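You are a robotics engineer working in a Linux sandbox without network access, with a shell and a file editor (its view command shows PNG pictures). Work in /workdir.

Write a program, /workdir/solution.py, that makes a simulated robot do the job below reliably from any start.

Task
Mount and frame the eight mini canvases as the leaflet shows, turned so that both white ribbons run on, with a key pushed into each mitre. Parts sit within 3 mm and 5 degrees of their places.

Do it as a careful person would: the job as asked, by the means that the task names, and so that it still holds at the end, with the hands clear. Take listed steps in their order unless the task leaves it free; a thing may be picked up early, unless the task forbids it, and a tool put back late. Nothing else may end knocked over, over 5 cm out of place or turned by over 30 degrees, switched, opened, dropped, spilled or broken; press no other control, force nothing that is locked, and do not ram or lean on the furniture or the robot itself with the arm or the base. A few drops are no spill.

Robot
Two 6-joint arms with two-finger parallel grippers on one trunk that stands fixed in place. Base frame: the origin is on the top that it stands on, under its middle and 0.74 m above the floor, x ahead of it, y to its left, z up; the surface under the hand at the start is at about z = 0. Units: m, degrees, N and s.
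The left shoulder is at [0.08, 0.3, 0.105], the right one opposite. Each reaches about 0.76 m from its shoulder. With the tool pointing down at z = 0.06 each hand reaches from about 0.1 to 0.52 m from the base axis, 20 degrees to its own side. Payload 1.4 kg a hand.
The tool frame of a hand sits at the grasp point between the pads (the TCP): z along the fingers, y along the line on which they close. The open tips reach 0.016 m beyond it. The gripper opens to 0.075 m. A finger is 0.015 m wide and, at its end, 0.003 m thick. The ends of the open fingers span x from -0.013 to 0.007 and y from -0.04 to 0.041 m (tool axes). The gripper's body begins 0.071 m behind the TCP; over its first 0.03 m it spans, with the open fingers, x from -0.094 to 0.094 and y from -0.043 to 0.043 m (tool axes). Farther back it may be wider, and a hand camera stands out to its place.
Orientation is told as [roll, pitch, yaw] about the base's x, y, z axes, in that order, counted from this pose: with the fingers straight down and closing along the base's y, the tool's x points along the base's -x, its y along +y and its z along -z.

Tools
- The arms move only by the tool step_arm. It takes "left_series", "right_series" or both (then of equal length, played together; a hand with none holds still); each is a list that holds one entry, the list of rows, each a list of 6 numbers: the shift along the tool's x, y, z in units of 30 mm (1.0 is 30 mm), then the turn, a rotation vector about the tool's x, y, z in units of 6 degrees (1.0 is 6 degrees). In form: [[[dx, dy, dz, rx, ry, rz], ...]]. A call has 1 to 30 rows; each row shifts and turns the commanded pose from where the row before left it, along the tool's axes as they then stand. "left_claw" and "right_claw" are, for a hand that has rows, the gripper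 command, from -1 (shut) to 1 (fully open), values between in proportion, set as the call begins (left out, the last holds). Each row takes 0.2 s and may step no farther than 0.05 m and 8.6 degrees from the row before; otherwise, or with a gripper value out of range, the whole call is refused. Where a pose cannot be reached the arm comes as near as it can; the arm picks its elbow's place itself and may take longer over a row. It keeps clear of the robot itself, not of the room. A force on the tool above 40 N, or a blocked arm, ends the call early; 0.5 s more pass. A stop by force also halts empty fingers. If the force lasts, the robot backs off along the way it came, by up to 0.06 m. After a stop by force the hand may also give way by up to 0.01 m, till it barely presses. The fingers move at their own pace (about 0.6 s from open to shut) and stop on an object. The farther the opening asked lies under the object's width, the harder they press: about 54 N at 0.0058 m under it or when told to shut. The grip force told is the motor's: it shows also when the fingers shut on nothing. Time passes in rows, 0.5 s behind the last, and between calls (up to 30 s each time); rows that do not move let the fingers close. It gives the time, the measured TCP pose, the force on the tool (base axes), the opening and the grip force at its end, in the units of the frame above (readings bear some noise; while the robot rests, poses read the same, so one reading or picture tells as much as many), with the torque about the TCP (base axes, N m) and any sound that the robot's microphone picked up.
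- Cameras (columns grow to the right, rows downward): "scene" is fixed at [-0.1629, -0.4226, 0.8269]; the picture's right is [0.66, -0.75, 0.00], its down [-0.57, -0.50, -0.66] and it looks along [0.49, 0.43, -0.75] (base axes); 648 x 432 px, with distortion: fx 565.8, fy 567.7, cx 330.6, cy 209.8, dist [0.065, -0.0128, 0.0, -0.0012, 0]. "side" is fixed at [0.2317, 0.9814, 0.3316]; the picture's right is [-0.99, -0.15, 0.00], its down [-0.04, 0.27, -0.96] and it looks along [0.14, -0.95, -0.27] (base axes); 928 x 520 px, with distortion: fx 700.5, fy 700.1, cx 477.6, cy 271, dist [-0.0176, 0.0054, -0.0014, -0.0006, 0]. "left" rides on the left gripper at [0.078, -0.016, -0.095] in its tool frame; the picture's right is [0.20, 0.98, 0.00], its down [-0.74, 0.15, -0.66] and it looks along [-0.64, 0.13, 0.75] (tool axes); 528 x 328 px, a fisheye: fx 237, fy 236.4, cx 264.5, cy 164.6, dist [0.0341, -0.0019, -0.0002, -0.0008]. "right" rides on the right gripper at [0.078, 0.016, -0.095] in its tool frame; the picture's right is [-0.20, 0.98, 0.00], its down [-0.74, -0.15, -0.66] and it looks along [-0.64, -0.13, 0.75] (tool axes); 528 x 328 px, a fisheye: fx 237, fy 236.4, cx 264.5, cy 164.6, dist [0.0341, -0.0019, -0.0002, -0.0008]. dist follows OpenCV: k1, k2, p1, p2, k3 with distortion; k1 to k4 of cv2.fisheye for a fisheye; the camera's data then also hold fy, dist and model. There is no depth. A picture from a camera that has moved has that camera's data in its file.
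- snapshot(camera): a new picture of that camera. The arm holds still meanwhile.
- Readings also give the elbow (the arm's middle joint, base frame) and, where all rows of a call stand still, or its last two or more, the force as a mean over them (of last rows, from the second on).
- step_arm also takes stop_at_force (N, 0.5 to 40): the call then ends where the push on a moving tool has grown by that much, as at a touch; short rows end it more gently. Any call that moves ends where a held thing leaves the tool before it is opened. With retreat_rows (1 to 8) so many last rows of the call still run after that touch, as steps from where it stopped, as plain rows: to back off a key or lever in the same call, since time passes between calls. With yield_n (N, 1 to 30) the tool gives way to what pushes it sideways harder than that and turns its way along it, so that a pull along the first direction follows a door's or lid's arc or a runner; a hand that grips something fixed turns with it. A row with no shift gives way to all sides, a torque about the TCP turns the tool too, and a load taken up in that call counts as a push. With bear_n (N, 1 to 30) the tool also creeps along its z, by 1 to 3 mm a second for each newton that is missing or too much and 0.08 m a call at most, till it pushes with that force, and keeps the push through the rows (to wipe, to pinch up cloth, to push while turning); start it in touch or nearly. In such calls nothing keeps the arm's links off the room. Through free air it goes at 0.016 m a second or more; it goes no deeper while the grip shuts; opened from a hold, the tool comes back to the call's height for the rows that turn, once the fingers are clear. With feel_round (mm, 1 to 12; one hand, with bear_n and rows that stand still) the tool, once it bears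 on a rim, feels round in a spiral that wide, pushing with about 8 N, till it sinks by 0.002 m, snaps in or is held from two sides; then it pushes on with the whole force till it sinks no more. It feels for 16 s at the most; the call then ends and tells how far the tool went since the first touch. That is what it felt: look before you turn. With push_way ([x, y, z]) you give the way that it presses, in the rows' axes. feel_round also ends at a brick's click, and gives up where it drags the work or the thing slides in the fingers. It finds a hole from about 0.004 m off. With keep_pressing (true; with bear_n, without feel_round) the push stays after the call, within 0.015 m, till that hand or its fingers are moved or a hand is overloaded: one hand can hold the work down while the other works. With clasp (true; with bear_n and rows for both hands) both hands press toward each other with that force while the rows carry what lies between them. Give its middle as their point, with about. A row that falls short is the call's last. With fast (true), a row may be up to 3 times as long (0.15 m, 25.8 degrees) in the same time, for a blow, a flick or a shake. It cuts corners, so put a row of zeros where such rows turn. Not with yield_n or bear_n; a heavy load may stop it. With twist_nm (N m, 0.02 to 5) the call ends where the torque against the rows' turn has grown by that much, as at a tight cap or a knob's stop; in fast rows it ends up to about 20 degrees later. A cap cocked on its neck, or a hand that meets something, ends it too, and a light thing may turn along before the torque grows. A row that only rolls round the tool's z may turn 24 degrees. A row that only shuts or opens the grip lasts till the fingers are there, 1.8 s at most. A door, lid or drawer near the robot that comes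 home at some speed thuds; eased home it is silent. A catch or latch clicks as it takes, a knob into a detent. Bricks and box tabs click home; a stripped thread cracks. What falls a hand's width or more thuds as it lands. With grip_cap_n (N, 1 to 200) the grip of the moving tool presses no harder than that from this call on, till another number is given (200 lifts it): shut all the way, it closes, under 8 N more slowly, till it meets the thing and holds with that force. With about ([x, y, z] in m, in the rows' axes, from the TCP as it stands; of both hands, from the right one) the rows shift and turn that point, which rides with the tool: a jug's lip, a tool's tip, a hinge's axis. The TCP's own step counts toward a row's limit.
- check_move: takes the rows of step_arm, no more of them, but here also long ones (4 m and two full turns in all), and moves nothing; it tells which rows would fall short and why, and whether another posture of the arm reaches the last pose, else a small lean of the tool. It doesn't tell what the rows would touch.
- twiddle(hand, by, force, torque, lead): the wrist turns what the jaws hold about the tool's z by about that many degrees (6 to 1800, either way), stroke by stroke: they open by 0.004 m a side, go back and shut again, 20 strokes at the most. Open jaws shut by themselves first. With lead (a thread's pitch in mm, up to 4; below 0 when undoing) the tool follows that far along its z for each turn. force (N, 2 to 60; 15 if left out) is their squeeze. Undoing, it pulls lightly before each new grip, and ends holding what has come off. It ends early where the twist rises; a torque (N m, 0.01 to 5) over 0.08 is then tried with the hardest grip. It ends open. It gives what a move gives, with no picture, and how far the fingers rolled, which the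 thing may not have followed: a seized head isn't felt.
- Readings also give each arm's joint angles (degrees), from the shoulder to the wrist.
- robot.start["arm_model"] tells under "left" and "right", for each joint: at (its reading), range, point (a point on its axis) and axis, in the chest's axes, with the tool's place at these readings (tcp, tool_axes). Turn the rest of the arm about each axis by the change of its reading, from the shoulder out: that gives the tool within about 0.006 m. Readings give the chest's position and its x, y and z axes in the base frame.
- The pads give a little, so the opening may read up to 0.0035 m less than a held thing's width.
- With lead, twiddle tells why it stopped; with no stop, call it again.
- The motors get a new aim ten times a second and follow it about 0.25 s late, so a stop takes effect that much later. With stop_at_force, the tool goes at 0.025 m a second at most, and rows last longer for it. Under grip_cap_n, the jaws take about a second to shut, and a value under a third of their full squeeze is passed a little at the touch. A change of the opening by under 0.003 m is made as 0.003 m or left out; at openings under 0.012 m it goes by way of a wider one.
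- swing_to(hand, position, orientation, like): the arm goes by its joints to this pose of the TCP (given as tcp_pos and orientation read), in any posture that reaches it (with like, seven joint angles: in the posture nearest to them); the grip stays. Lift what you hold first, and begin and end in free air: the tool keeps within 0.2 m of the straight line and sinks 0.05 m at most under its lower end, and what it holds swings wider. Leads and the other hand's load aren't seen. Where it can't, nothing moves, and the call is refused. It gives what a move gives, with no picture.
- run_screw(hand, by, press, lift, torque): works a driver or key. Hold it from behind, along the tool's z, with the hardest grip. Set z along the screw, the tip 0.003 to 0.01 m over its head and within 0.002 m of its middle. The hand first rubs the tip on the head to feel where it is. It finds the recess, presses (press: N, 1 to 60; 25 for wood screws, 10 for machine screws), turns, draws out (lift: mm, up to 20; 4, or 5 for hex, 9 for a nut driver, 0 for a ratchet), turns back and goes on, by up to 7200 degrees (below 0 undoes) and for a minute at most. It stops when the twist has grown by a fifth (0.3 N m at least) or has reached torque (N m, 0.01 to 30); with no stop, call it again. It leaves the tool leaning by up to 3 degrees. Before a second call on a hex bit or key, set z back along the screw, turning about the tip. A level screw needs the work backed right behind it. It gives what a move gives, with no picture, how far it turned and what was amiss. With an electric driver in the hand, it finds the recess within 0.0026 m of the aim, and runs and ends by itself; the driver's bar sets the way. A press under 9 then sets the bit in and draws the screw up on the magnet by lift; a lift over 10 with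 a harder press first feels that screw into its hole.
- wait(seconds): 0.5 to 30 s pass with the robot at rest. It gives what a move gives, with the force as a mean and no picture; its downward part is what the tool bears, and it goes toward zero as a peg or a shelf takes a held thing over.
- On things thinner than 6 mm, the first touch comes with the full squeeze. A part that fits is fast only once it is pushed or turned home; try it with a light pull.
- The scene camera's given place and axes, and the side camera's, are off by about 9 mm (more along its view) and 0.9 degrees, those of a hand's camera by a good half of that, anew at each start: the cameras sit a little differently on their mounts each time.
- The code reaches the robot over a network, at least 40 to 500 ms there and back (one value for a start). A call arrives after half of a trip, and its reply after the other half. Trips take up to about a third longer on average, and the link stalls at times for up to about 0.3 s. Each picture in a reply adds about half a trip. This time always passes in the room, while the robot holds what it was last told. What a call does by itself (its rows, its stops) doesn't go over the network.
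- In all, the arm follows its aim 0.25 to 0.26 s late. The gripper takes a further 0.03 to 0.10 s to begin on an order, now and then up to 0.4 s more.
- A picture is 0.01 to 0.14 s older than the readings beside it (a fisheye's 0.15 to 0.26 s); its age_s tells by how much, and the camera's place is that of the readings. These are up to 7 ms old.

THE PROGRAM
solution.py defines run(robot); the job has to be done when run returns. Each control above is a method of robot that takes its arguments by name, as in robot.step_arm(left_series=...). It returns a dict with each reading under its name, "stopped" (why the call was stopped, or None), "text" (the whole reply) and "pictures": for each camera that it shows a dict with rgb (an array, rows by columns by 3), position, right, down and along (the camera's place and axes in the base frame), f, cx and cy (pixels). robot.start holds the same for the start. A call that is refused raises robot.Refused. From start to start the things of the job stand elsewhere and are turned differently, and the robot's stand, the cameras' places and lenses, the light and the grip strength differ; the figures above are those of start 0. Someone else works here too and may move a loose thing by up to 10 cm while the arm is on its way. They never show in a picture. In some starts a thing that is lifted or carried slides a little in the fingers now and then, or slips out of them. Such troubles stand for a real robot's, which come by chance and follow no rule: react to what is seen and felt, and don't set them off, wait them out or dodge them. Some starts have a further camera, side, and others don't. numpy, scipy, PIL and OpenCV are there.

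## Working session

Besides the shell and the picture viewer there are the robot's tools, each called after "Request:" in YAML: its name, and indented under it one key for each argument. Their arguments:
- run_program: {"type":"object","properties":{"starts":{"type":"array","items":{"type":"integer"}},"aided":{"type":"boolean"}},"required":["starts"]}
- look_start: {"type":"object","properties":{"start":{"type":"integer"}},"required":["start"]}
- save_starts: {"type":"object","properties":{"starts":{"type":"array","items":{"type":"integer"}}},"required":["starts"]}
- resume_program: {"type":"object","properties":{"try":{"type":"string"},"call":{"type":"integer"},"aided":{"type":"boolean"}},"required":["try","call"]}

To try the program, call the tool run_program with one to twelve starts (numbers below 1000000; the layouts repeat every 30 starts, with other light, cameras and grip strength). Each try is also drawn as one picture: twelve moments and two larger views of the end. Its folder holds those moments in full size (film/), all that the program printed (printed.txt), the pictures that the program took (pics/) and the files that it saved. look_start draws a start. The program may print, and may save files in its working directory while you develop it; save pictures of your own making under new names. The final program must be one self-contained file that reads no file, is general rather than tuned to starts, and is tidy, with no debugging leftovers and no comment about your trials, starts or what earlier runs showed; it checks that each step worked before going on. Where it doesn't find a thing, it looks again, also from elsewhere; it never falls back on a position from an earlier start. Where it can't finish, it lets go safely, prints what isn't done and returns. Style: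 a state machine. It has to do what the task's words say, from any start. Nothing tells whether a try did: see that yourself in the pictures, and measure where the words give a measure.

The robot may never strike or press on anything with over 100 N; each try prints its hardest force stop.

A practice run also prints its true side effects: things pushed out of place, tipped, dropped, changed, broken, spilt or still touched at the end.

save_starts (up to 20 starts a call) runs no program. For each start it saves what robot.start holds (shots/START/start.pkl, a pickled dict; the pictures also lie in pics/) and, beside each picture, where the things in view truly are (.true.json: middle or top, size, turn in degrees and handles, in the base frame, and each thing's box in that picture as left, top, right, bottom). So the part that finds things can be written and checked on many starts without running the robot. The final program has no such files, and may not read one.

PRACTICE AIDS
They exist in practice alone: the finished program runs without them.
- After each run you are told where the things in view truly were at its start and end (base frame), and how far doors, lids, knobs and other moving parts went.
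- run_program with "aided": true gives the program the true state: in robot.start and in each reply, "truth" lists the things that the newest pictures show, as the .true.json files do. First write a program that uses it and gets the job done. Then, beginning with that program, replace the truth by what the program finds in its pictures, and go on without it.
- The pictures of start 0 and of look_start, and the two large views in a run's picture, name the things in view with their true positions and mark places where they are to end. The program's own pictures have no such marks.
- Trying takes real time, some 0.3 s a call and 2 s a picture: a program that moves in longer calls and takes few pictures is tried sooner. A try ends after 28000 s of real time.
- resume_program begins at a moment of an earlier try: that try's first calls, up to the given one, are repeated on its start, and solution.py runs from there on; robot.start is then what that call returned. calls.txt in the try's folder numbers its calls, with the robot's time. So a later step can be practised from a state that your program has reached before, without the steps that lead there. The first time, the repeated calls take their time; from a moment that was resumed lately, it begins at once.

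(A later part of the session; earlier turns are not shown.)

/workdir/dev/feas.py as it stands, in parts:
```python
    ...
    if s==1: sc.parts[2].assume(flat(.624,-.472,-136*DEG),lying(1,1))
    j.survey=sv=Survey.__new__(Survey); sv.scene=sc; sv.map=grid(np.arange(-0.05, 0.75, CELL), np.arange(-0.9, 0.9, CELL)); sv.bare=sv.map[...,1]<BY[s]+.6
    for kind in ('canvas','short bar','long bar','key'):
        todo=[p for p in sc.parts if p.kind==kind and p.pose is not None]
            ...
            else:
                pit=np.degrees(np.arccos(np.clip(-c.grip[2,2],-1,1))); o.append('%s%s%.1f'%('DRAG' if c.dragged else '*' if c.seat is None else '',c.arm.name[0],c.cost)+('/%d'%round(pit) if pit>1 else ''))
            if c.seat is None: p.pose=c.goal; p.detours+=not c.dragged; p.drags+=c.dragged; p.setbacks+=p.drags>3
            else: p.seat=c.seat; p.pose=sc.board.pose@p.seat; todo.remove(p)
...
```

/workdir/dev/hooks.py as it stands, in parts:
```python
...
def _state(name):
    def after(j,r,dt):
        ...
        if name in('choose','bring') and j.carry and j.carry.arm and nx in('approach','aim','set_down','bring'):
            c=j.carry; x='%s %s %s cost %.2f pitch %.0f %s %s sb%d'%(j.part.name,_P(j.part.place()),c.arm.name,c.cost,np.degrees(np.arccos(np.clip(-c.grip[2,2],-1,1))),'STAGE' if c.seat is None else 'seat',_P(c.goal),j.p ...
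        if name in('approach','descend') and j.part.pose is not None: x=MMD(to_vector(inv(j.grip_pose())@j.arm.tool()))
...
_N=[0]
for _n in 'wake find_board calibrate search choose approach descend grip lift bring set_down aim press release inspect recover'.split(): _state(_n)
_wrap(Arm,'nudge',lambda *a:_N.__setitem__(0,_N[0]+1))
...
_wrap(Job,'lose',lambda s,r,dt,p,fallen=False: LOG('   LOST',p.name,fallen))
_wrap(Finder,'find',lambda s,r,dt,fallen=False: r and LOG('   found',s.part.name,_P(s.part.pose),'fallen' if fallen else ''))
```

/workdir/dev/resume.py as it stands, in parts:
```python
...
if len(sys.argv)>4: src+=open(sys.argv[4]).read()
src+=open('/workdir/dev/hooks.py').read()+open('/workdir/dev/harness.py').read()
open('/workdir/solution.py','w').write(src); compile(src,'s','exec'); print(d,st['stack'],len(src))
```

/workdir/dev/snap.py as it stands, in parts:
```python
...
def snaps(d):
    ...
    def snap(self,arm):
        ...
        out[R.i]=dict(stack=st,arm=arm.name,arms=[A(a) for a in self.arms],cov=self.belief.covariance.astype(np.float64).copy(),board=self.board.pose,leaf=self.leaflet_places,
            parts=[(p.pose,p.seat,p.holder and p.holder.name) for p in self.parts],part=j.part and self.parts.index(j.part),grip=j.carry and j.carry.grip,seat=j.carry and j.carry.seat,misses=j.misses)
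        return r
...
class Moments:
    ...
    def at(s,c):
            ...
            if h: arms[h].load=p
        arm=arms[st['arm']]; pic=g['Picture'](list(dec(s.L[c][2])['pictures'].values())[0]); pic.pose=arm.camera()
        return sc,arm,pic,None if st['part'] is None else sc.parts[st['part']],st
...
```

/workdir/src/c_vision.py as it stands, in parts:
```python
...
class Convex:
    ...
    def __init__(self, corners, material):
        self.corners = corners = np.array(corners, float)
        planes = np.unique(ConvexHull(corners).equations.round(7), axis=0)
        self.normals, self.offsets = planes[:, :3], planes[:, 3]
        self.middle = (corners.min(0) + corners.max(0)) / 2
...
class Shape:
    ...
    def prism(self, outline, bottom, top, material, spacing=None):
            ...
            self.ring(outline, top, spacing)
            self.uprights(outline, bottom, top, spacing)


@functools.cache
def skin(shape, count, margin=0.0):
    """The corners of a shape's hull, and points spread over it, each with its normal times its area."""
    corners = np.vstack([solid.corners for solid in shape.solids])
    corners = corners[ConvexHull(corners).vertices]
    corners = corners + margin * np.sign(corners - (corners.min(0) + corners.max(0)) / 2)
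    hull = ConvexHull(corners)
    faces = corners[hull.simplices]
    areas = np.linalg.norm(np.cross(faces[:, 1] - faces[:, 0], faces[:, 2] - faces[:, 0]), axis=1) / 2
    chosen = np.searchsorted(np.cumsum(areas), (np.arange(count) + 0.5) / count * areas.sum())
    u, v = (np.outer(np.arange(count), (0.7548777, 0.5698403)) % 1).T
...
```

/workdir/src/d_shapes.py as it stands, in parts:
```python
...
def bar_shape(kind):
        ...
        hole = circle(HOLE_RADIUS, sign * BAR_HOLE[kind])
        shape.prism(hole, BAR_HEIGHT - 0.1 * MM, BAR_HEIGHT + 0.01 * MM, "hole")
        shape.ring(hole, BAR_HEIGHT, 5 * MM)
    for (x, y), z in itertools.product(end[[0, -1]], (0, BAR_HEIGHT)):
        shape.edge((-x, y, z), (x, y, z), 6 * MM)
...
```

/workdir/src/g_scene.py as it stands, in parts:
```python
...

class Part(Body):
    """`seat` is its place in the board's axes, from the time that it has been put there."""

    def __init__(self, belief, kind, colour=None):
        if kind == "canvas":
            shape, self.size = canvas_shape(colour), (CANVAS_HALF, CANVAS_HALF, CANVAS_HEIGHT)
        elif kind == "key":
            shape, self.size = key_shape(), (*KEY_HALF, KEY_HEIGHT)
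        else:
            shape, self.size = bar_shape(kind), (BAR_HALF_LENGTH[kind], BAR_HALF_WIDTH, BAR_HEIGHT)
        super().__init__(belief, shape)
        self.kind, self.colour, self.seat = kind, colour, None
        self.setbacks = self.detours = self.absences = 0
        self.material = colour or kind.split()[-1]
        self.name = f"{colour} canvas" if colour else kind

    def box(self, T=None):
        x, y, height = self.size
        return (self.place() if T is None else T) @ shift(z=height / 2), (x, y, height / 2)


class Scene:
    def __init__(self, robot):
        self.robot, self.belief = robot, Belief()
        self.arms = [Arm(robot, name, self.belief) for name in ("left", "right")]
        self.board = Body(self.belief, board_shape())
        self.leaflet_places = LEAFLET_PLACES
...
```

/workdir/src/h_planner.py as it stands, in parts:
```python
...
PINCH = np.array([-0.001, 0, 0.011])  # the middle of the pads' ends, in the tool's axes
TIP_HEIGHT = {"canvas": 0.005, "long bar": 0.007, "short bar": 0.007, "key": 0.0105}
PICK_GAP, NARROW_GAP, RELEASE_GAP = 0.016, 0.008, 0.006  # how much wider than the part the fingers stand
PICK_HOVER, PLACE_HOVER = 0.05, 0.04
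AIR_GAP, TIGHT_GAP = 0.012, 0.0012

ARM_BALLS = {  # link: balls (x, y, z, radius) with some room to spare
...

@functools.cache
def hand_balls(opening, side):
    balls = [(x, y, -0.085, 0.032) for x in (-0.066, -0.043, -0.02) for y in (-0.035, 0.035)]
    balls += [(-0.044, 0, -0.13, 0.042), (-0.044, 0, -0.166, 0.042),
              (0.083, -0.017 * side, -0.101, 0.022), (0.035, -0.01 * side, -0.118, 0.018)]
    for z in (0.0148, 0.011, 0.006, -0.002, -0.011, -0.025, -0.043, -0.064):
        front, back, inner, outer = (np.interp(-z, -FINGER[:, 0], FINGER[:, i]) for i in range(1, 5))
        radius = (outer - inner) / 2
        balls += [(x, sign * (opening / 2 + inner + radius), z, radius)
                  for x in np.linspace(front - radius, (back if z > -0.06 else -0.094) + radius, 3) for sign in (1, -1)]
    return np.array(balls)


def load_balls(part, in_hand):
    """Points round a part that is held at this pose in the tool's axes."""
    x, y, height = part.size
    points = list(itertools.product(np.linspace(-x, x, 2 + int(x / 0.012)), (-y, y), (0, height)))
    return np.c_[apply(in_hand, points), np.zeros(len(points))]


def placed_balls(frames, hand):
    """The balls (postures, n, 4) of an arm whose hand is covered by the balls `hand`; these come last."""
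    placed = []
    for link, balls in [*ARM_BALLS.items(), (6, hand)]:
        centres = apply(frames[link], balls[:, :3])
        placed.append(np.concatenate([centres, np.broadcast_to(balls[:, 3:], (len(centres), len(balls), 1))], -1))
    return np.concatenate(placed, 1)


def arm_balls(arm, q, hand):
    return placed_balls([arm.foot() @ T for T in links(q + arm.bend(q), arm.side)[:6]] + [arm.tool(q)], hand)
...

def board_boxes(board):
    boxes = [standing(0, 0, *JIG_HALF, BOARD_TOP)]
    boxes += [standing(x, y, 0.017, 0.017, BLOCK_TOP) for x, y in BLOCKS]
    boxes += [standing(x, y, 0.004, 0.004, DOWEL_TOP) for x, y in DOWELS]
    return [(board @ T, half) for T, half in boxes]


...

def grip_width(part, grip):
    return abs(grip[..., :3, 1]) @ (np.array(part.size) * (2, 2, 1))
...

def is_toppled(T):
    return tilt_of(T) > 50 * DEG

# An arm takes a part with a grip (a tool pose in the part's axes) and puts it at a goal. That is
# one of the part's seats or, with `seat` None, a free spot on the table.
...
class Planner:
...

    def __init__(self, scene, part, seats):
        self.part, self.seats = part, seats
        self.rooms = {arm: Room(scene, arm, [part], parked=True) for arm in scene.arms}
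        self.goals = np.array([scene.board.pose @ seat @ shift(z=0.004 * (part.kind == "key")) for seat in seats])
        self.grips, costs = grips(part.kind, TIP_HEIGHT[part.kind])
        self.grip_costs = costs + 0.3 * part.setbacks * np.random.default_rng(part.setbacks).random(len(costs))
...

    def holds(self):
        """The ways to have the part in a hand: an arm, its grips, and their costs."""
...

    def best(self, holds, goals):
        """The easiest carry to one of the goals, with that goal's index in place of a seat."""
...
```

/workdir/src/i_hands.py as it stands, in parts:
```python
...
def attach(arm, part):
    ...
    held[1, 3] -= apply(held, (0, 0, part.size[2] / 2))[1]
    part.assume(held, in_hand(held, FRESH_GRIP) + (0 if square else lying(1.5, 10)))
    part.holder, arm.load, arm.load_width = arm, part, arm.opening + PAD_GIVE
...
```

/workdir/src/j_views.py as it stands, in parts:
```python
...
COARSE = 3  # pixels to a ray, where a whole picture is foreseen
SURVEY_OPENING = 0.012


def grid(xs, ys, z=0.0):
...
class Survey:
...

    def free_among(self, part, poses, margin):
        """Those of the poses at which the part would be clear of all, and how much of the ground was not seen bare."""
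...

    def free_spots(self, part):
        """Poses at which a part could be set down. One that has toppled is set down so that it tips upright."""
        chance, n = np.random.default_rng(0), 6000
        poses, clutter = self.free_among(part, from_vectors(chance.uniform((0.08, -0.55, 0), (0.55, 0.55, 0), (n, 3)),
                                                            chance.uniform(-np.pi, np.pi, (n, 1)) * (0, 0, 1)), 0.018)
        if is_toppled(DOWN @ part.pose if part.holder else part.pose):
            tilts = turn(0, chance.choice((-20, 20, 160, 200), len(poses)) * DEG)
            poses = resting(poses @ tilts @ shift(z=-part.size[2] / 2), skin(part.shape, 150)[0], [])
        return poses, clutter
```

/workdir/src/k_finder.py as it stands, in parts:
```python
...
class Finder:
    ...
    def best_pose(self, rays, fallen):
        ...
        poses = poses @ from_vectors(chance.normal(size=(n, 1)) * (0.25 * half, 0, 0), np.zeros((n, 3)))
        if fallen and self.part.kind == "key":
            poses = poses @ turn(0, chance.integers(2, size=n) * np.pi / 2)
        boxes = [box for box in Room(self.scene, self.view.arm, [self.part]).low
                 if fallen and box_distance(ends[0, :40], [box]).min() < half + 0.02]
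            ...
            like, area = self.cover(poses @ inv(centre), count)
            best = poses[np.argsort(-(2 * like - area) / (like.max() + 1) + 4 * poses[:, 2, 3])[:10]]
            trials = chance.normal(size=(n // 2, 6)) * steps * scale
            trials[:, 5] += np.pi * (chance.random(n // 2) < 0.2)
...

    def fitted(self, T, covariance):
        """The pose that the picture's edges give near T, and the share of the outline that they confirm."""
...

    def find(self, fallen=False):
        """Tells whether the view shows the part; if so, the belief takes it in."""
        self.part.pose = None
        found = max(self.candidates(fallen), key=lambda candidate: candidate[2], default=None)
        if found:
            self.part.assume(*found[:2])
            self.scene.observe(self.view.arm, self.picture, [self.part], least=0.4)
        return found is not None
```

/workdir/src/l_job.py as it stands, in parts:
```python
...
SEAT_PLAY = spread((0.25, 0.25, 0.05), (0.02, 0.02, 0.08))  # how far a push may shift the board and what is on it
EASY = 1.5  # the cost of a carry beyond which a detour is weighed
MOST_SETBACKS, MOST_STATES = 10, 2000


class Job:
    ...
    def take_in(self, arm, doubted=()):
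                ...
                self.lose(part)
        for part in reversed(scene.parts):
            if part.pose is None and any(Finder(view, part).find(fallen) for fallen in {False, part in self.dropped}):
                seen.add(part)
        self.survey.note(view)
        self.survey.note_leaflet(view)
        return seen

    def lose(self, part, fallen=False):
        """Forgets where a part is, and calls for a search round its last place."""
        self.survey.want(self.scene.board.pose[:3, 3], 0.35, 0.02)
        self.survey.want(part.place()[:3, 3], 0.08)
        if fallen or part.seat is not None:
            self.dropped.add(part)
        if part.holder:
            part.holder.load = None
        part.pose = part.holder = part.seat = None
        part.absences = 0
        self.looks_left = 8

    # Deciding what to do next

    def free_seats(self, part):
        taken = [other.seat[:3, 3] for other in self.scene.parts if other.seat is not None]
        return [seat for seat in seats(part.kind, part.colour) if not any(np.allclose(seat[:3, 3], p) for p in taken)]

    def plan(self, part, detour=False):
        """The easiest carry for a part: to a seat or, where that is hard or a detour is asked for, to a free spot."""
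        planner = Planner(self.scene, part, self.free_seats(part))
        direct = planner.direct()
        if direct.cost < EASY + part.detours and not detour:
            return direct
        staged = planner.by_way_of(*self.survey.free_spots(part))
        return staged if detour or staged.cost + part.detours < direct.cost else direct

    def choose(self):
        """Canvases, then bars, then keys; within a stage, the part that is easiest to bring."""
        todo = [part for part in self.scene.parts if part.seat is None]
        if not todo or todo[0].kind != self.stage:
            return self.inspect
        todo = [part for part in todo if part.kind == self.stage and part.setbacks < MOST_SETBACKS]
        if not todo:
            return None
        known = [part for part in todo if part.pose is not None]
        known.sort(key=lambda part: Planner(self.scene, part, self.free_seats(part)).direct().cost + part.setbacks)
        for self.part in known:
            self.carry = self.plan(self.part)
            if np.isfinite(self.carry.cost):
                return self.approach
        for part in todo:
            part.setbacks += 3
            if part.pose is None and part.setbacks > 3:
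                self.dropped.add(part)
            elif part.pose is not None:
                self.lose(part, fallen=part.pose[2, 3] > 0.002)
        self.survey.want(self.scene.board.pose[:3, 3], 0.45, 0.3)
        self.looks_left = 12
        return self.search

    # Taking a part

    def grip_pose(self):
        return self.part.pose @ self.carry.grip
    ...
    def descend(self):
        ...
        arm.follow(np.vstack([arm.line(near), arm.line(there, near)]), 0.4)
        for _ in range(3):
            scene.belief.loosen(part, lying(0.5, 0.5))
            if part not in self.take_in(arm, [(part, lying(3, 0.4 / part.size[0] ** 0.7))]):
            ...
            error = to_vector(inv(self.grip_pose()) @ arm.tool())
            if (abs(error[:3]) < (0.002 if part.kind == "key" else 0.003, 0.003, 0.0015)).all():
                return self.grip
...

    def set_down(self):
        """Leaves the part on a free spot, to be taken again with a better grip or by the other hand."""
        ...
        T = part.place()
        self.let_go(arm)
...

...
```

```bash
cd /workdir/dev && cat > /tmp/e2.py <<'EOF'
import sys; sys.path.insert(0,'/workdir/dev')
from ed import *
# shapes that can be rolled
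sub('c','''        self.corners = corners = np.array(corners, float)
''','''        corners = np.array(corners, float)
        self.corners, self.material = corners, material
''')
sub('c','''            self.uprights(outline, bottom, top, spacing)


@functools.cache
def skin''','''            self.uprights(outline, bottom, top, spacing)

    def moved(self, T):
        shape = Shape()
        for solid in self.solids:
            shape.solid(apply(T, solid.corners), solid.material)
        shape.points, shape.tangents = apply(T, self.points), self.tangents @ T[:3, :3].T
        shape.landmarks = self.landmarks
        return shape


@functools.cache
def skin''')
sub('d','''        shape.prism(hole, BAR_HEIGHT - 0.1 * MM, BAR_HEIGHT + 0.01 * MM, "hole")
        shape.ring(hole, BAR_HEIGHT, 5 * MM)
''','''        shape.prism(hole, -0.01 * MM, BAR_HEIGHT + 0.01 * MM, "hole")
        for z in (0, BAR_HEIGHT):
            shape.ring(hole, z, 5 * MM)
''')
sub('d','''@functools.cache
def shade_shape''','''@functools.cache
def part_model(kind, colour, roll):
    """A part that has rolled about its length by so many quarter turns.

    Gives its shape, its size (half length, half width, height), and where its upright axes have gone.
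    """
    if kind == "canvas":
        shape, (x, y, height) = canvas_shape(colour), (CANVAS_HALF, CANVAS_HALF, CANVAS_HEIGHT)
    elif kind == "key":
        shape, (x, y, height) = key_shape(), (*KEY_HALF, KEY_HEIGHT)
    else:
        shape, (x, y, height) = bar_shape(kind), (BAR_HALF_LENGTH[kind], BAR_HALF_WIDTH, BAR_HEIGHT)
    size = (x, height / 2, 2 * y) if roll % 2 else (x, y, height)
    axes = shift(z=size[2] / 2) @ turn(0, roll * np.pi / 2) @ shift(z=-height / 2)
    return shape.moved(axes), size, axes


@functools.cache
def shade_shape''')
between('g','class Part(Body):','    def box(','''class Part(Body):
    """`seat` is its place in the board's axes, from the time that it has been put there.

    `roll` tells by how many quarter turns it lies off upright. Its shape, size and pose go by the face that is down.
    """

    def __init__(self, belief, kind, colour=None):
        super().__init__(belief)
        self.kind, self.colour, self.seat = kind, colour, None
        self.material = colour or kind.split()[-1]
        self.name = f"{colour} canvas" if colour else kind
        self.setbacks = self.detours = self.absences = self.doubts = self.slot_votes = self.slot_looks = 0
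        self.lay(0)

    def lay(self, roll):
        self.roll = roll % (2 if self.kind == "key" else 4)
        self.shape, self.size, self.upright_axes = part_model(self.kind, self.colour, self.roll)

    def turn_over(self):
        """Takes a bar to lie just as it does, but with its slots in the opposite face."""
        self.lay(2 - self.roll)
        self.pose, self.seat, self.slot_votes = self.pose @ turn(2, np.pi), None, -self.slot_votes
        rates = np.eye(len(self.belief.covariance))[self.block]
        self.belief.derive(self, carry_over(turn(2, np.pi)) @ rates)

''')
# planner
sub('h','''TIP_HEIGHT = {"canvas": 0.005, "long bar": 0.007, "short bar": 0.007, "key": 0.0105}
''','''TIP_HEIGHT = {"canvas": 0.005, "long bar": 0.007, "short bar": 0.007, "key": 0.0105}
ROLLING_DEPTH = 0.009  # how far down the pads reach on a part that has to be rolled
''')
sub('h','''def board_boxes(board):
    boxes = [standing(0, 0, *JIG_HALF, BOARD_TOP)]
''','''def board_boxes(board):
    """The board, and the trays of the neighbouring kit."""
    boxes = [standing(0, 0, *JIG_HALF, BOARD_TOP), standing(-0.042, 0.424, 0.058, 0.076, 0.013),
             standing(-0.041, 0.428, 0.049, 0.07, 0.032), standing(0.081, 0.423, 0.029, 0.075, 0.009),
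             standing(0.085, 0.425, 0.022, 0.068, 0.026), standing(0.055, 0.63, 0.15, 0.095, 0.065)]
''')
between('h','@functools.cache\ndef grips','def grip_width','''@functools.cache
def grips(kind, height, rolled, awkward):
    """Tool poses in a part's axes, and what speaks against each.

    Skew and leaning ones only serve to fetch a part. `awkward` adds those for parts that are hard to get at.
    """
    yaws = {"canvas": [a + b for a in (0, 90, 180, 270) for b in (0, -12, 12, -24, 24)],
            "key": range(0, 360, 15)}.get(kind, (0, 180))
    offsets = {"canvas": {0: 0, 0.016: 1.0}, "key": {0: 0},
               "long bar": {0.025: 0, 0.045: 0.3, 0: 0.5, 0.065: 0.8, -0.025: 1.0, -0.05: 1.5, 0.105: 4, -0.09: 4},
               "short bar": {0: 0, 0.02: 0.3, -0.02: 0.2, 0.045: 2}}[kind]
    stances = {(0, height - ROLLING_DEPTH if rolled else TIP_HEIGHT[kind]): 0}  # the lean and the tips' height
    if awkward:
        leans = (0, 8, -8) if kind == "canvas" else (0, 11, -11, 22, -22)
        stances |= {(lean, 0.5 * height): 0.5 + 0.08 * abs(lean) for lean in leans}
    pitches = (0, -10, -20, -32, -42, 10, 20, 28, 36, 43, 48) + awkward * (51,)
    tips = np.array([(FINGER[0, i], 0, FINGER_TIP) for i in (1, 2)])
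    poses, costs = [], []
    for yaw, pitch, offset, (lean, tip) in itertools.product(yaws, pitches, offsets, stances):
        tilted = DOWN @ turn(1, -pitch * DEG)
        x, z = apply(tilted, PINCH)[0], apply(tilted, tips)[:, 2].min()
        skew = abs(wrap(yaw, 90))
        if skew < 15 or not offset:
            poses.append(turn(2, yaw * DEG) @ shift(-x - offset, 0, tip) @ turn(0, lean * DEG) @ shift(z=-z) @ tilted)
            costs.append(offsets[offset] + stances[lean, tip] + (pitch / 30) ** 2
                         + (skew > 0) * (0.6 + 0.02 * min(skew, 24)))
    return np.array(poses), np.array(costs)


''')
between('h','def is_toppled','# An arm takes','')
sub('h','''    def __init__(self, scene, part, seats):
        self.part, self.seats = part, seats
''','''    def __init__(self, scene, part, seats, awkward=False):
        self.part, self.seats = part, seats
''')
sub('h','grips(part.kind, TIP_HEIGHT[part.kind])','grips(part.kind, part.size[2], part.roll > 0, awkward)')
between('h','    def holds(self):','    def best(','''    def holds(self, usable):
        """The ways to have the part in a hand: an arm, the easiest of the usable grips, and their costs."""
        part, holds = self.part, []
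        if part.holder:
            return [(part.holder, inv(part.pose)[None], np.zeros(1))] * bool(usable(inv(part.pose)))
        chosen = usable(self.grips)
        for arm in self.rooms:
            costs = self.grip_costs[chosen] + self.costs(arm, part.pose[None], self.grips[chosen], True)[0]
            easiest = np.argsort(costs)[:min(120, np.isfinite(costs).sum())]
            holds.append((arm, self.grips[chosen][easiest], costs[easiest]))
        return [hold for hold in holds if len(hold[1])]

''')
between('h','    def best(',None,'''    def best(self, holds, goals, thorough):
        """The easiest carry to one of the goals, with that goal's index in place of a seat."""
        carries = [Carry(np.inf, None, None, None, 0)]
        for arm, poses, costs in holds:
            totals = costs + self.costs(arm, goals, poses, False, thorough)
            goal, grip = np.unravel_index(totals.argmin(), totals.shape)
            carries.append(Carry(totals[goal, grip], arm, poses[grip], goals[goal], goal))
        return min(carries, key=lambda carry: carry.cost)

    def direct(self):
        holds = [] if self.part.roll else self.holds(lambda poses: is_square(self.part, poses))
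        carry = self.best(holds, self.goals, False)
        return carry._replace(seat=self.seats[carry.seat])

    def by_way_of(self, spots, clutter):
        """The easiest carry to one of the spots, counting what it takes to go on from there."""
        holds = self.holds(lambda poses: np.ones(poses.shape[:-2], bool))
        grips, costs = (values[is_square(self.part, self.grips)] for values in (self.grips, self.grip_costs))
        seating = {arm: costs + self.costs(arm, self.goals, grips, False).min(0) for arm in self.rooms}

        def total(index, thorough):
            there = np.min([(costs + self.costs(arm, spots[index], poses, False, thorough)).min(1)
                            for arm, poses, costs in holds], 0)
            onward = 8 + 10 * np.linalg.norm(spots[index, :2, 3] - (0.25, 0), axis=1)
            for arm in () if self.part.roll else self.rooms:
                taking = self.costs(arm, shift(z=-SPOT_HEIGHT) @ spots[index], grips, True, thorough)
                onward = np.minimum(onward, (seating[arm] + taking).min(1))
            return 0.8 + 0.4 * there + onward + clutter[index]

        bounds, cost, best = total(slice(None), False) if holds and len(spots) else [], np.inf, 0
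        for tried, i in enumerate(np.argsort(bounds)[:150]):
            if bounds[i] < cost and (tried < 30 or cost > bounds[i] + 3):
                cost, best = min((cost, best), (total([i], True)[0], i))
        return self.best(holds if cost < np.inf else [], spots[best:best + 1], True)._replace(cost=cost, seat=None)
''')
sub('h','''PICK_HOVER, PLACE_HOVER = 0.05, 0.04
''','''PICK_HOVER, PLACE_HOVER = 0.05, 0.04
SPOT_HEIGHT = 0.003  # over the table, of the poses at which a part is planned to be set down
''')
between('j','    def free_among(',None,'''    def free_spots(self, part):
        """Poses at which a part could be set down, and what speaks against each, such as ground not seen bare.

        A part that is not upright is tilted so far that it tips onto its next face.
        """
        chance, n = np.random.default_rng(0), 6000
        poses = from_vectors(chance.uniform((0.08, -0.6, 0), (0.58, 0.6, 0), (n, 3)),
                             chance.uniform(-np.pi, np.pi, (n, 1)) * (0, 0, 1))
        ground = grid(*(np.linspace(-half, half, int(half / 0.006) + 2) for half in np.add(part.size[:2], 0.018)))
        ground = apply(poses, ground.reshape(-1, 3)) + (0, 0, 0.002)
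        cells = np.clip((ground - self.map[0, 0])[..., :2] / CELL + 0.5, 0, np.array(self.bare.shape) - 1).astype(int)
        under = box_distance(ground.reshape(-1, 3), [part.box()]).reshape(n, -1) < 0.015
        clutter = 1 - (self.bare[cells[..., 0], cells[..., 1]] | under).mean(1)
        room = Room(self.scene, self.scene.arms[0], [part])
        free = [i for i in np.flatnonzero(clutter < 0.2)[:900]
                if box_distance(ground[i], room.low + room.tall + room.robot).min() > 0][:350]
        ways = (0,) if not part.roll else (0, 1, -1) if part.kind == "key" or part.roll == 2 else (0, part.roll - 2)
        tilt = np.arctan2(2 * part.size[1], part.size[2]) + TIPPING_MARGIN
        spots = np.concatenate([poses[free] @ turn(0, way * tilt) for way in ways])
        costs = np.concatenate([10 * clutter[free] + 6 * (part.roll > 0 and not way) for way in ways])
        return shift(z=SPOT_HEIGHT) @ resting(spots, skin(part.shape, 150)[0], []), costs
''')
sub('j','SURVEY_OPENING = 0.012\n','SURVEY_OPENING = 0.012\nTIPPING_MARGIN = 10 * DEG\n')
# finder
sub('k','''        if fallen and self.part.kind == "key":
            poses = poses @ turn(0, chance.integers(2, size=n) * np.pi / 2)
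''','')
sub('k','''            best = poses[np.argsort(-(2 * like - area) / (like.max() + 1) + 4 * poses[:, 2, 3])[:10]]
''','''            faults = (area - 2 * like) / (like.max() + 1) + 4 * poses[:, 2, 3] + (poses[:, 2, 2] < np.cos(48 * DEG))
            best = poses[np.argsort(faults)[:10]]
''')
sub('k','''    def fitted(self''','''    def slot_votes(self):
        """How plainly a bar's ends show the slots in the face that is believed to have them; below 0 in the other."""
        slot = flat(BAR_MITRE[self.part.kind], 0, 135 * DEG) @ shift(y=SLOT_INSET)
        spots = np.vstack([apply(slot, grid(np.linspace(4, 9.5, 4), np.linspace(-3, 3, 4)).reshape(-1, 3) * MM),
                           grid(slot[0, 3] - np.linspace(20, 30, 4) * MM, np.linspace(-8, 8, 4) * MM).reshape(-1, 3)])
        T, eye, votes = self.part.pose @ self.part.upright_axes, self.picture.pose[:3, 3], 0
        for end, face in itertools.product((1, -1), repeat=2):
            points = apply(T, spots * (end, 1, 1) + (0, 0, BAR_HEIGHT * (face > 0)))
            pixels, distance = self.picture.pixels(points), np.linalg.norm(eye - points[0])
            shown = self.picture.lookup(pixels, self.view.clear & self.view.enlarged(self.depth > distance - 0.005))
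            if shown.all() and distance < 0.33 and face * unit(eye - points[0]) @ T[:3, 2] > 0.62:
                inside, beside = self.picture.sample(pixels.reshape(2, -1, 2))
                wood = np.median(beside, 0)
                contrast = np.percentile(np.linalg.norm(inside - wood, axis=1), 75) / np.linalg.norm(wood)
                votes += face * np.clip((contrast - 0.24) / 0.1, -1, 1)
        return votes

    def fitted(self''')
between('k','    def find(self',None,'''    def find(self, fallen=False):
        """Tells whether the view shows the part; if so, the belief takes it in. A fallen one may lie anyhow."""
        part, found = self.part, []
        part.pose = None
        for roll in {"bar": (0, 1, 3), "key": (0, 1)}.get(part.material, (0,)) if fallen else (0,):
            part.lay(roll)
            for tilted in {False, fallen}:
                found += [(share + 0.05 * lies_flat(T), roll, T, covariance)
                          for T, covariance, share in self.candidates(tilted)]
        if found:
            _, roll, T, covariance = max(found, key=lambda candidate: candidate[0])
            part.lay(roll)
            part.assume(T, covariance)
            self.scene.observe(self.view.arm, self.picture, [part], least=0.4)
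        return bool(found)
''')
sub('i','(0 if square else lying(1.5, 10))','(0 if square else spread((1.5, 1.5, 0.5), (4, 4, 10)))')
# job
sub('l','''EASY = 1.5  # the cost of a carry beyond which a detour is weighed
''','''EASY = 1.5  # the cost of a carry beyond which a detour is weighed
HARD = 2.5  # and beyond which awkward grips are
''')
sub('l','''        for part in reversed(scene.parts):
            if part.pose is None and any(Finder(view, part).find(fallen) for fallen in {False, part in self.dropped}):
                seen.add(part)
''','''        for part in reversed(scene.parts):
            if part.pose is None and Finder(view, part).find(part in self.dropped):
                seen.add(part)
            if part in seen and part in self.dropped and part.material == "bar" and part.slot_votes < 3:
                part.slot_votes += Finder(view, part).slot_votes()
                if part.slot_votes < (-0.5 if part.seat is None else -2.5):
                    part.turn_over()
''')
between('l','    def lose(','    # Deciding what','''    def lose(self, part, fallen=False):
        """Forgets where a part is, and calls for a search round its last place.

        One that has fallen may be mistaken for others of its kind, or may have knocked them over.
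        """
        self.survey.want(self.scene.board.pose[:3, 3], 0.35, 0.02)
        self.survey.want(part.place()[:3, 3], 0.08)
        if fallen or part.seat is not None or part.setbacks > 1:
            self.dropped.update(other for other in self.scene.parts if other.name == part.name)
        if part.holder:
            part.holder.load = None
        part.pose = part.holder = part.seat = None
        part.absences = part.slot_votes = 0
        part.slot_looks = SLOT_LOOKS * (part in self.dropped and part.material == "bar")
        self.looks_left = 8

''')
sub('l','MOST_SETBACKS, MOST_STATES = 10, 2000','SLOT_LOOKS, MOST_SETBACKS, MOST_STATES = 4, 12, 2000')
between('l','    def free_seats(','    # Taking a part','''    def free_seats(self, part):
        """The seats that no other part has been put on or lies on."""
        board = self.scene.board.pose
        taken = [(other.pose if other.seat is None else board @ other.seat)[:3, 3] for other in self.scene.parts
                 if other.name == part.name and other is not part and other.pose is not None]
        places = seats(part.kind, part.colour)
        return sorted(places, key=lambda seat: 0)[:0] or [seat for seat in places if all(np.linalg.norm((board @ seat)[:3, 3] - p) > 0.015 for p in taken)]

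    def plan(self, part, detour=False):
        """The easiest carry for a part: to a seat or, where that is hard or a detour is asked for, to a free spot."""
        spots = functools.cache(lambda: self.survey.free_spots(part))
        for awkward in (False, True):
            planner = Planner(self.scene, part, self.free_seats(part), awkward)
            carry = planner.direct()
            if detour or carry.cost > EASY + part.detours:
                staged = planner.by_way_of(*spots())
                carry = staged if detour or staged.cost + part.detours < carry.cost else carry
            if part.holder or carry.cost < HARD - 0.5 * part.setbacks:
                break
        return carry

    def choose(self):
        """Canvases, then bars, then keys. Within a stage, what lies on other things is first, then what is easiest."""
        todo = [part for part in self.scene.parts if part.seat is None]
        if not todo or todo[0].kind != self.stage:
            return self.inspect
        todo = [part for part in todo if part.kind == self.stage and part.setbacks < MOST_SETBACKS]
        if not todo:
            return None
        missing = [part for part in todo if part.pose is None and part in self.dropped and part.setbacks < 4]
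        known = [part for part in todo if part.pose is not None and not missing]
        known.sort(key=lambda part: (lies_flat(part.pose) or part.setbacks > 5,
                                     Planner(self.scene, part, self.free_seats(part)).direct().cost + part.setbacks))
        for self.part in known:
            if self.part.slot_looks and self.part.slot_votes < 0.9:
                return self.examine
            self.carry = self.plan(self.part)
            if np.isfinite(self.carry.cost):
                return self.approach
        for part in missing or todo:
            part.setbacks += 3
            if part.pose is not None:
                self.lose(part)
            elif part.setbacks > 3:
                self.dropped.add(part)
                part.slot_looks = SLOT_LOOKS * (part.material == "bar")
        self.survey.want(self.scene.board.pose[:3, 3], 0.45, 0.3)
        self.looks_left = 12
        return self.search

    def examine(self):
        """Only the slots in its ends tell which way up a dropped bar lies."""
        part = self.part
        part.slot_looks -= 1
        self.survey.wanted[:] = 0
        self.survey.want(apply(part.pose, ((-1) ** part.slot_looks * (part.size[0] - 0.015), 0, 0)), 0.02)
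        self.take_in(self.survey.move_on(self.scene.arms))
        return self.search if part.pose is None else self.choose

''')
sub('l','return sorted(places, key=lambda seat: 0)[:0] or [seat for seat in places if all(np.linalg.norm((board @ seat)[:3, 3] - p) > 0.015 for p in taken)]','return [seat for seat in places if all(np.linalg.norm((board @ seat)[:3, 3] - p) > 0.015 for p in taken)]')
sub('l','''        places = seats(part.kind, part.colour)
        return [seat for seat in places if all(''','''        return [seat for seat in seats(part.kind, part.colour)
                if all(''')
sub('l','''        for _ in range(3):
            scene.belief.loosen(part, lying(0.5, 0.5))''','''        tolerance = np.array((2, 3, 1.5) if part.kind == "key" else (3, 3, 2)) * MM
        for tries in range(4):
            scene.belief.loosen(part, lying(0.5, 0.5))''')
sub('l','''(0.002 if part.kind == "key" else 0.003, 0.003, 0.0015)).all():''','''tolerance * (1 + tries * (0.3 if self.carry.seat is None else 0.1))).all():''')
between('l','    def set_down(','    def let_go(','''    def set_down(self):
        """Leaves the part on a free spot, to be taken again with a better grip or by the other hand.

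        One that is tilted there tips over its lowest edge once the fingers are drawn back.
        """
        arm, part, goal = self.arm, self.part, self.carry.goal
        near, there = (shift(z=z - SPOT_HEIGHT) @ goal @ inv(part.pose) for z in (0.012, -0.0015))
        arm.follow(np.vstack([arm.line(near), arm.line(there, near)]), 0.3, free=False)
        T, way, (_, half, height) = part.place(), int(np.sign(goal[2, 1].round(3))), part.size
        self.let_go(arm)
        T = flat(*apply(T, (0, -way * half, 0))[:2], np.arctan2(T[1, 0], T[0, 0])) @ shift(y=-way * height / 2)
        part.lay(part.roll + way)
        part.assume(T, lying(4, 2))
        part.detours = 0 if way else part.detours + 1
        part.setbacks += part.detours > 2
        if way:
            part.slot_votes, part.slot_looks = 2 * (part.roll % 2), SLOT_LOOKS * (part.material == "bar")
            arm.glide(arm.tool() @ shift(z=-0.03), 0.2, free=False)
        self.rise(arm)
        self.take_in(arm)
        return self.search if part.pose is None else self.choose

''')
sub('l','''        self.dropped.discard(part)
''','')
between('l','    def check_seats(','    def inspect(','''    def check_seats(self, arm, parts):
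        """Gives the parts that a look confirms. One that is seen off its seat twice running has to be done again."""
        seen = self.take_in(arm, [(part, spread(2, 0.25 / part.size[0] ** 0.7)) for part in parts])
        for part in [part for part in parts if part in seen and part.seat is not None]:
            seat = self.seat_pose(part, part.seat)
            error = to_vector(inv(seat) @ part.pose)
            off = np.linalg.norm(error[:3]) > 0.0025 or np.linalg.norm(error[3:]) > 4 * DEG
            part.doubts = off * (part.doubts + 1)
            if part.doubts == 1:
                part.assume(seat, spread(0.5, 0.5), self.scene.board)
                seen.discard(part)
            elif part.doubts:
                part.seat, part.doubts = None, 0
                part.setbacks += 2
        return seen

''')
sub('l','''        for _ in range(4):
            if unseen:''','''        for looks in range(6):
            if unseen and (looks < 4 or any(part.doubts for part in unseen)):''')
sub('dev/hooks.py',"search choose approach","search choose examine approach")
sub('dev/hooks.py',"_P(s.part.pose),'fallen' if fallen else ''))","_P(s.part.pose),'fallen roll %d'%s.part.roll if fallen else ''))\n_wrap(Finder,'slot_votes',lambda s,r,dt: r and LOG('   slot',s.part.name,'roll',s.part.roll,'%.1f+%.1f'%(s.part.slot_votes,r)))")
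sub('dev/hooks.py',"j.part.setbacks)","j.part.setbacks)+(' roll%d'%j.part.roll if j.part.roll else '')")
sub('dev/snap.py',"part=j.part and","rolls=[getattr(p,'roll',0) for p in self.parts],part=j.part and")
sub('dev/snap.py',"        arm=arms[st['arm']]; pic=","        for p,r in zip(sc.parts,st.get('rolls',[])): p.lay(r)\n        arm=arms[st['arm']]; pic=")
sub('dev/resume.py',"    j.survey=sv=","    for p,r in zip(sc.parts,st.get('rolls',[])): p.lay(r)\n    j.survey=sv=")
sub('dev/feas.py',"'DRAG' if c.dragged else ","")
sub('dev/feas.py',"p.pose=c.goal; p.detours+=not c.dragged; p.drags+=c.dragged; p.setbacks+=p.drags>3","p.pose=shift(z=-SPOT_HEIGHT)@c.goal; p.detours+=1")
sub('dev/feas.py',"+('/%d'%round(pit) if pit>1 else ''))","+('/%d'%round(pit) if pit>1 else '')+('L%d'%round(np.degrees(np.arcsin(c.grip[2,1]))) if abs(c.grip[2,1])>.01 else ''))")
sub('dev/feas.py',"sv.bare=sv.map[...,1]<BY[s]+.6","sv.bare=sv.map[...,1]<BY[s]+.6\n    if s==27: sc.parts[15].assume(flat(.642,-.225,158*DEG),lying(1,1))")
EOF
python /tmp/e2.py; export OMP_NUM_THREADS=1 OPENBLAS_NUM_THREADS=1; (python feas.py $(seq 0 14) > /tmp/f1 2>&1 & python feas.py $(seq 15 29) > /tmp/f2 2>&1; wait); cat /tmp/f1 /tmp/f2
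```

```text
0 0.0748 l0.0 l0.0 r0.0 l0.3 l0.4/10 r0.5/10 *r1.3/20 r0.1 *r1.0/20 l0.0 | l0.4/10 *r0.8 l0.0 | l0.3/10 l1.1/20 | l0.0 r0.0 r0.0 *l1.5/10 l0.0 | 7s
1 -0.1252 r0.0 r0.0 r0.2/10 l0.6/20 l0.8/20 r1.2/28 *l0.8 r0.0 *r1.5/36 r0.0 | r0.0 l0.0 | r0.2 *r1.2/20 r0.0 | l0.0 r0.2/10 l0.5 *r2.1/32 r0.0 | 6s
2 -0.1252 r0.2 r0.4/10 r0.7/20 l1.2/20 *l1.6/36 r0.0 *r1.2/20 r0.1 *r0.8 r0.0 *l0.9/10 r0.0 | l0.0 *r0.8 r0.0 | r0.1 *r1.2/20 r0.0 | r0.0 l0.0 r0.0 l0.4 | 8s
3 0.1748 l0.0 l0.0 r0.3/10 l0.3/10 l0.5/10 l1.3/20 *r1.0/10 l0.0 *l1.9/36 l0.0 | l0.0 r1.0/28 | l0.0 l0.4 | r0.1 l0.6/20 l0.7/20 *r0.8 l0.0 | 5s
4 0.0748 l0.0 l0.0 l0.2/10 r0.4/10 r0.6/10 r0.9/20 *r0.8 l0.0 *l1.1/20 l0.0 | l0.0 r0.0 | l0.7/10 l0.7/20 | l0.0 l0.0 *r1.1/20 r0.0 *r1.5/28 r0.0 | 6s
5 -0.3252 r0.0 r0.0 r0.0 r0.2/10 r0.5/10 r1.1/28 *r1.0/20 r0.0 *r1.5/20 r0.0 | r0.0 r0.0 | r0.0 r0.3/10 | r0.0 r0.0 r0.0 XXkey | 4s
6 -0.0252 r0.0 r0.0 l0.1 l0.2/10 l0.6/10 l1.0/10 l1.2/28 r1.3/10 | l0.0 *r1.2/20 r0.0 | r0.6/10 r1.3/28 | r0.0 r0.0 l0.1/10 l0.2/10 | 3s
7 -0.3252 r0.0 r0.0 r0.0 r0.0 r0.9/20 *r1.1/20 r0.0 *l1.7/36 r0.0 *r2.0/43 r0.0 | r0.0 r0.3 | r0.0 r1.1/10 | r0.0 r0.6/20 *r1.0/20 r0.0 *r2.3/43 r0.0 | 5s
8 -0.1252 r0.0 r0.0 r0.1 r0.2/10 r0.6/20 r0.7/20 l0.9/20 l1.1/28 | r0.0 r1.4/20 | r0.2/10 r0.8/20 | r0.0 r0.0 l0.5 *l0.8 r0.0 | 3s
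9 -0.0252 r0.0 l0.0 r0.1/10 l0.2/10 r0.5 l1.0/20 r1.2/28 *l0.8 r0.0 | r0.0 l0.0 | r0.3/10 *r1.4/28 r0.0 | r0.0 r0.0 l0.1 l1.1/28 | 5s
10 -0.0252 r0.0 r0.1 l0.2 l0.2/10 r0.2/10 l0.3/10 r0.6/20 r1.0 | r0.0 l0.0 | r0.7/20 r1.4/28 | r0.0 l0.0 l0.2 r0.4/10 | 3s
11 -0.3252 r0.0 r0.0 r0.0 r0.0 r0.0 r0.5/10 r0.6/20 *r1.4/36 r0.0 | r0.0 *r0.9 r0.0 | r0.1 r1.1/10 | r0.2/10 r0.8/20 r0.8/20 *r1.7/36 r0.1 | 4s
12 0.0248 l0.0 l0.0 l0.1 l0.2/10 r1.2/28 *r1.2/20 r0.2/10 *l1.2/20 r0.0 *r0.8 r0.0 | l0.0 r0.0 | r0.4 *l1.8/28 l0.2/10 | l0.0 r0.0 r0.0 l0.0 | 7s
13 -0.1252 r0.0 r0.0 r0.1 r0.1 l0.8/20 *l0.9 r0.0 *l0.9/10 r0.0 *r0.9/10 r0.1 | r0.0 l0.0 | r0.1 *r1.1/10 r0.0 | r0.0 r0.0 l0.4 *l1.9/48 r0.0 | 7s
14 -0.0252 r0.0 r0.0 l0.2/10 r0.3 l0.4 l1.4/28 *r1.0/20 r0.0 *r0.8 l0.0 | r0.0 r1.3/28 | r0.6/10 r1.4/28 | l0.0 l0.1 r0.6/20 r1.1/20 | 4s
15 -0.0252 r0.0 r0.1/10 r0.2/10 r0.7/20 l1.2/28 r1.3/20 *l0.9/10 l0.0 *l1.2/10 r0.0 | l0.0 *r0.8 r0.0 | r0.5/10 l1.4/28 | l0.0 r0.0 r0.0 *l2.2/48 l0.0 | 6s
16 0.0748 l0.0 l0.0 r0.0 r0.4/10 l0.4/10 r0.9/20 *r1.0/20 l0.0 *l1.6/36 l0.0 | l0.0 r0.0 | l0.2/10 *l1.5/10 l0.0 | r0.0 r0.0 l0.3/10 *l2.1/36 l0.0 | 6s
17 -0.2252 r0.0 r0.0 r0.0 r0.2/10 r0.3/10 r1.0/10 *l0.8 r0.0 *l1.0/20 r0.0 | r0.0 r0.0 | r0.0 r1.1/10 | r0.1 r0.1/10 r0.5/10 *r1.4/28 r0.2/10 | 5s
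18 -0.2252 r0.0 r0.0 r0.0 r0.0 r0.2/10 r1.5/28 *l1.4/36 r0.0 *l2.5/48 r0.0 | r0.0 r0.0 | r0.0 r0.9/10 | r0.1/10 l0.3/10 r0.3/10 *r1.4/20 r0.1/10 | 4s
19 0.0248 r0.1 l0.2/10 r0.6/10 l0.8/20 r0.9/20 *r0.8 l0.0 *l0.8 l0.0 *l1.9/36 r0.0 | r0.0 *l0.9 l0.0 | r0.7/20 l1.4/28 | l0.0 r0.0 r0.0 l0.6/20 | 6s
20 0.1748 l0.0 l0.0 l0.0 l0.0 r0.4/10 *r0.8 l0.0 *l1.7/36 l0.0 *r0.8 l0.0 | l0.0 r0.2/10 | l0.0 l1.0/10 | ? l0.3/10 r0.5/20 *r1.1/20 l0.0 | 6s
21 0.0748 l0.0 r0.1 l0.2/10 l0.2/10 l0.2 r0.4/10 r0.4/10 *r0.9/10 l0.0 | l0.0 r0.0 | l0.2/10 l1.3/28 | l0.0 r0.0 l0.2 r1.3/28 | 3s
22 -0.1252 r0.0 r0.0 l0.2 r0.5/10 r0.5/20 r0.8/20 r1.1/28 *r1.8/20 r0.1 | r0.0 r0.2/10 | r0.1 r0.8/20 | r0.0 r0.0 l1.0/10 *l1.4/28 r0.0 | 3s
23 0.1248 l0.0 l0.0 l0.2 r0.7/20 r0.7/20 r0.8/20 *r0.8 l0.0 *l1.0/10 l0.0 | l0.0 r0.0 | l0.0 l0.2/10 | l0.0 r0.0 l0.2/10 l0.2/10 | 5s
24 0.1748 l0.0 l0.0 l0.1/10 l0.2/10 l0.6/20 *r0.9/10 l0.0 *r0.9/10 l0.0 *l2.4/43 l0.0 | l0.0 r0.2/10 | l0.0 l1.0/10 | l0.0 l0.0 l0.5/10 *r1.2/20 l0.2/10 | 6s
25 0.1748 l0.0 l0.0 l0.2 l0.2/10 r0.3/10 *r0.8 l0.0 *l1.5 l0.0 *l1.4/36 l0.0 | l0.0 l0.2/10 | l0.0 l1.0/10 | l0.4/10 r0.5/20 l0.5/20 *r1.1/20 l0.0 | 6s
26 -0.1252 r0.0 r0.0 r0.1 r0.2/10 l0.2 r0.6/20 *l1.0/20 r0.0 *l0.8 r0.0 | r0.0 l0.0 | r0.2 *r1.2/20 r0.0 | r0.0 l0.1 l1.1/20 *r1.1/20 r0.0 | 7s
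27 0.0248 l0.0 r0.1/10 r0.2/10 r0.4/10 l1.1/28 r1.2/28 *r1.5/32 l0.0 *l1.0/10 r0.0 | l0.0 r0.0 | l0.4/10 r1.4/28 | l0.0 r0.0 l0.2/10 *r2.0/42 r0.0 | 5s
28 -0.0252 r0.0 r0.0 r0.0 l0.2/10 l0.2/10 *r0.8 l0.0 *l1.1/20 r0.0 *l1.6/36 l0.0 | r0.0 l0.0 | r0.4/10 *l1.4/28 r0.0 | r0.1 l0.5/20 r1.4/20 *l1.4/20 l0.0 | 8s
29 -0.3252 r0.0 r0.0 r0.0 r0.0 r0.1 r0.6/20 r1.3/28 *r2.9/48 r0.0 | r0.0 r0.5 | r0.0 r0.2 | r0.0 r0.3/10 *r1.6/36 r0.0 *r1.8/43 r0.1 | 4s
```

```bash
cd /workdir/dev && export OMP_NUM_THREADS=1 OPENBLAS_NUM_THREADS=1; cat > /tmp/k5.py <<'EOF'
import sys; sys.path.insert(0,'/workdir/dev')
from fake import *
g=load(); globals().update(g)
np.set_printoptions(precision=3,suppress=True,linewidth=200)
s=5
R=Fake(s); j=Job(R); sc=j.scene; sc.board.assume(flat(.321,BY[s],0),lying(10,1)); sc.leaflet_places=(LEAF.get(s,0)+np.array([-3,3]))*MM; fill(g,sc,s)
p=min(sc.parts[12:],key=lambda p:np.linalg.norm(p.pose[:2,3]-(.125,-.348))); print(p.pose[:3,3],yaw_of(p.pose)/DEG)
for o in sc.parts:
    if o.kind=='key':
        if o is not p: o.pose=None
    else: o.seat=j.free_seats(o)[0]; o.pose=sc.board.pose@o.seat
pl=Planner(sc,p,j.free_seats(p),True)
for a in sc.arms:
    q=a.joints(pick_poses(p.pose@pl.grips)); st=strain(q).max(-1); ok=np.flatnonzero(np.isfinite(st)); print(a.name,len(ok)); room=pl.rooms[a]; rows=[]
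    for i in ok:
        w=float(grip_width(p,pl.grips[i]))+NARROW_GAP; hand=hand_balls(round(w,3),a.side); B=arm_balls(a,q[i],hand); c,r=B[...,:3].reshape(-1,3),B[...,3].ravel()
        rows.append((room.gaps(q[i],w).min(),room.own_gaps(q[i],hand).min(),(box_distance(c,room.low)-r).min(),(c[:,2]-r).min(),ball_gaps(B,room.other).min(),i))
    for r in sorted(rows,reverse=True)[:8]:
        G=pl.grips[r[-1]]; print(np.array(r[:5])*1e3,'cost %.1f'%pl.grip_costs[r[-1]],'lean %.0f'%np.degrees(np.arcsin(G[2,1])),'tilt %.0f'%np.degrees(np.arccos(-G[2,2])),np.round(q[r[-1],-1]/DEG))
EOF
python /tmp/k5.py; python brief.py 016_start5 | tail -12; python brief.py 019_start65 | tail -12
```

```text
[ 0.125 -0.348  0.   ] 119.0
left 88
[ -5.07  -15.211  15.51    1.879   8.899] cost 5.9 lean -22 tilt 52 [77. 62. 44. 25. 64.  7.]
[ -5.441 -16.324   9.312   1.879   8.929] cost 6.2 lean -22 tilt 54 [77. 59. 53. 17. 65.  9.]
[-13.83  -17.3    12.279   4.458  -3.83 ] cost 5.3 lean -11 tilt 52 [ 77.  64.  40.  29.  61. -11.]
[-15.458 -42.179   2.786   2.626  -5.458] cost 6.0 lean -22 tilt 54 [80. 53. 65.  7. 79. 21.]
[-22.035 -38.919 -22.035   1.683  -6.452] cost 4.3 lean 22 tilt 47 [ 78.  70.  25.  49.  54. -70.]
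[-23.452 -39.36    9.502   2.626 -13.452] cost 5.7 lean -22 tilt 52 [80. 55. 59. 14. 77. 20.]
[-23.731 -27.173   9.284   1.479 -13.731] cost 4.5 lean 0 tilt 51 [ 78.  68.  31.  38.  57. -30.]
[-23.951 -50.186 -11.367   0.758 -13.951] cost 5.7 lean 22 tilt 52 [ 80.  56.  56.  22.  61. -53.]
right 672
[  1.024   3.072  15.314   2.963 474.479] cost 2.3 lean -22 tilt 22 [-20. -16. 146.  66. 107.  44.]
[  0.775   2.325  12.427   2.992 499.342] cost 2.4 lean -22 tilt 24 [-27.  -7. 142.  67. 102.  38.]
[  0.645   1.934  10.78    6.112 508.809] cost 1.8 lean -11 tilt 23 [-41.  -4. 141.  67.  93.  23.]
[  0.196   0.588   3.001  10.268 521.738] cost 1.1 lean 0 tilt 32 [-51.   7. 137.  69.  86.   9.]
[  0.087   0.262   1.656   8.668 521.938] cost 1.6 lean 0 tilt 32 [-51.   7. 137.  69.  86.   9.]
[ -0.154  -0.461  17.904   4.878 482.13 ] cost 2.4 lean 11 tilt 15 [-23. -15. 145.  66.  88. -39.]
[ -0.191  -0.574  14.727   6.118 475.619] cost 1.5 lean -11 tilt 15 [-36. -15. 145.  65.  96.  27.]
[ -0.27   -0.81   14.703   2.027 486.262] cost 3.2 lean -22 tilt 22 [-27. -14. 144.  67. 105.  51.]
[456 738s] REFUSED swing_to it found no way there; nothing moved
[456 738s] !! descend Interrupted the arm fell short or lost its load
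[456 738s] recover -> search
[456 738s] > key (0.126 -0.347 0 y120 t0) right cost 2.14 pitch 32 STAGE (0.151 -0.413 0 y101 t0) sb8
[460 742s] REFUSED swing_to it found no way there; nothing moved
[460 742s] !! descend Interrupted the arm fell short or lost its load
[461 744s] recover -> search
[461 744s] > key (0.126 -0.347 0.001 y119 t0) right cost 3.00 pitch 42 STAGE (0.112 -0.498 0 y33 t0) sb9
[465 748s] REFUSED swing_to it found no way there; nothing moved
[465 748s] !! descend Interrupted the arm fell short or lost its load
[466 751s] recover -> search
[466 751s] choose -> None
[538 849s] descend -> search [ 10.98  -1.48 -51.13   0.29   0.63  -0.19]
[538 849s] > key (0.151 -0.347 -0.001 y104 t0) right cost 1.34 pitch 10 STAGE (0.188 -0.162 0 y-99 t0) sb4
[547 861s] grip -> choose 0.0285
[547 861s] > key (0.151 -0.347 0 y104 t0) right cost 1.41 pitch 20 STAGE (0.137 -0.495 0 y95 t0) sb5
[549 864s]    LOST key False
[549 864s] approach -> search
[568 910s] choose -> search
[570 913s]    found key (0.406 0.162 0.015 y18 t109) fallen
[570 913s] > key (0.406 0.162 0.015 y18 t109) left cost 1.36 pitch 129 STAGE (0.327 -0.042 0.019 y169 t160) sb9
[574 929s]    LOST key False
[574 929s] approach -> search
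[595 992s] choose -> None
```

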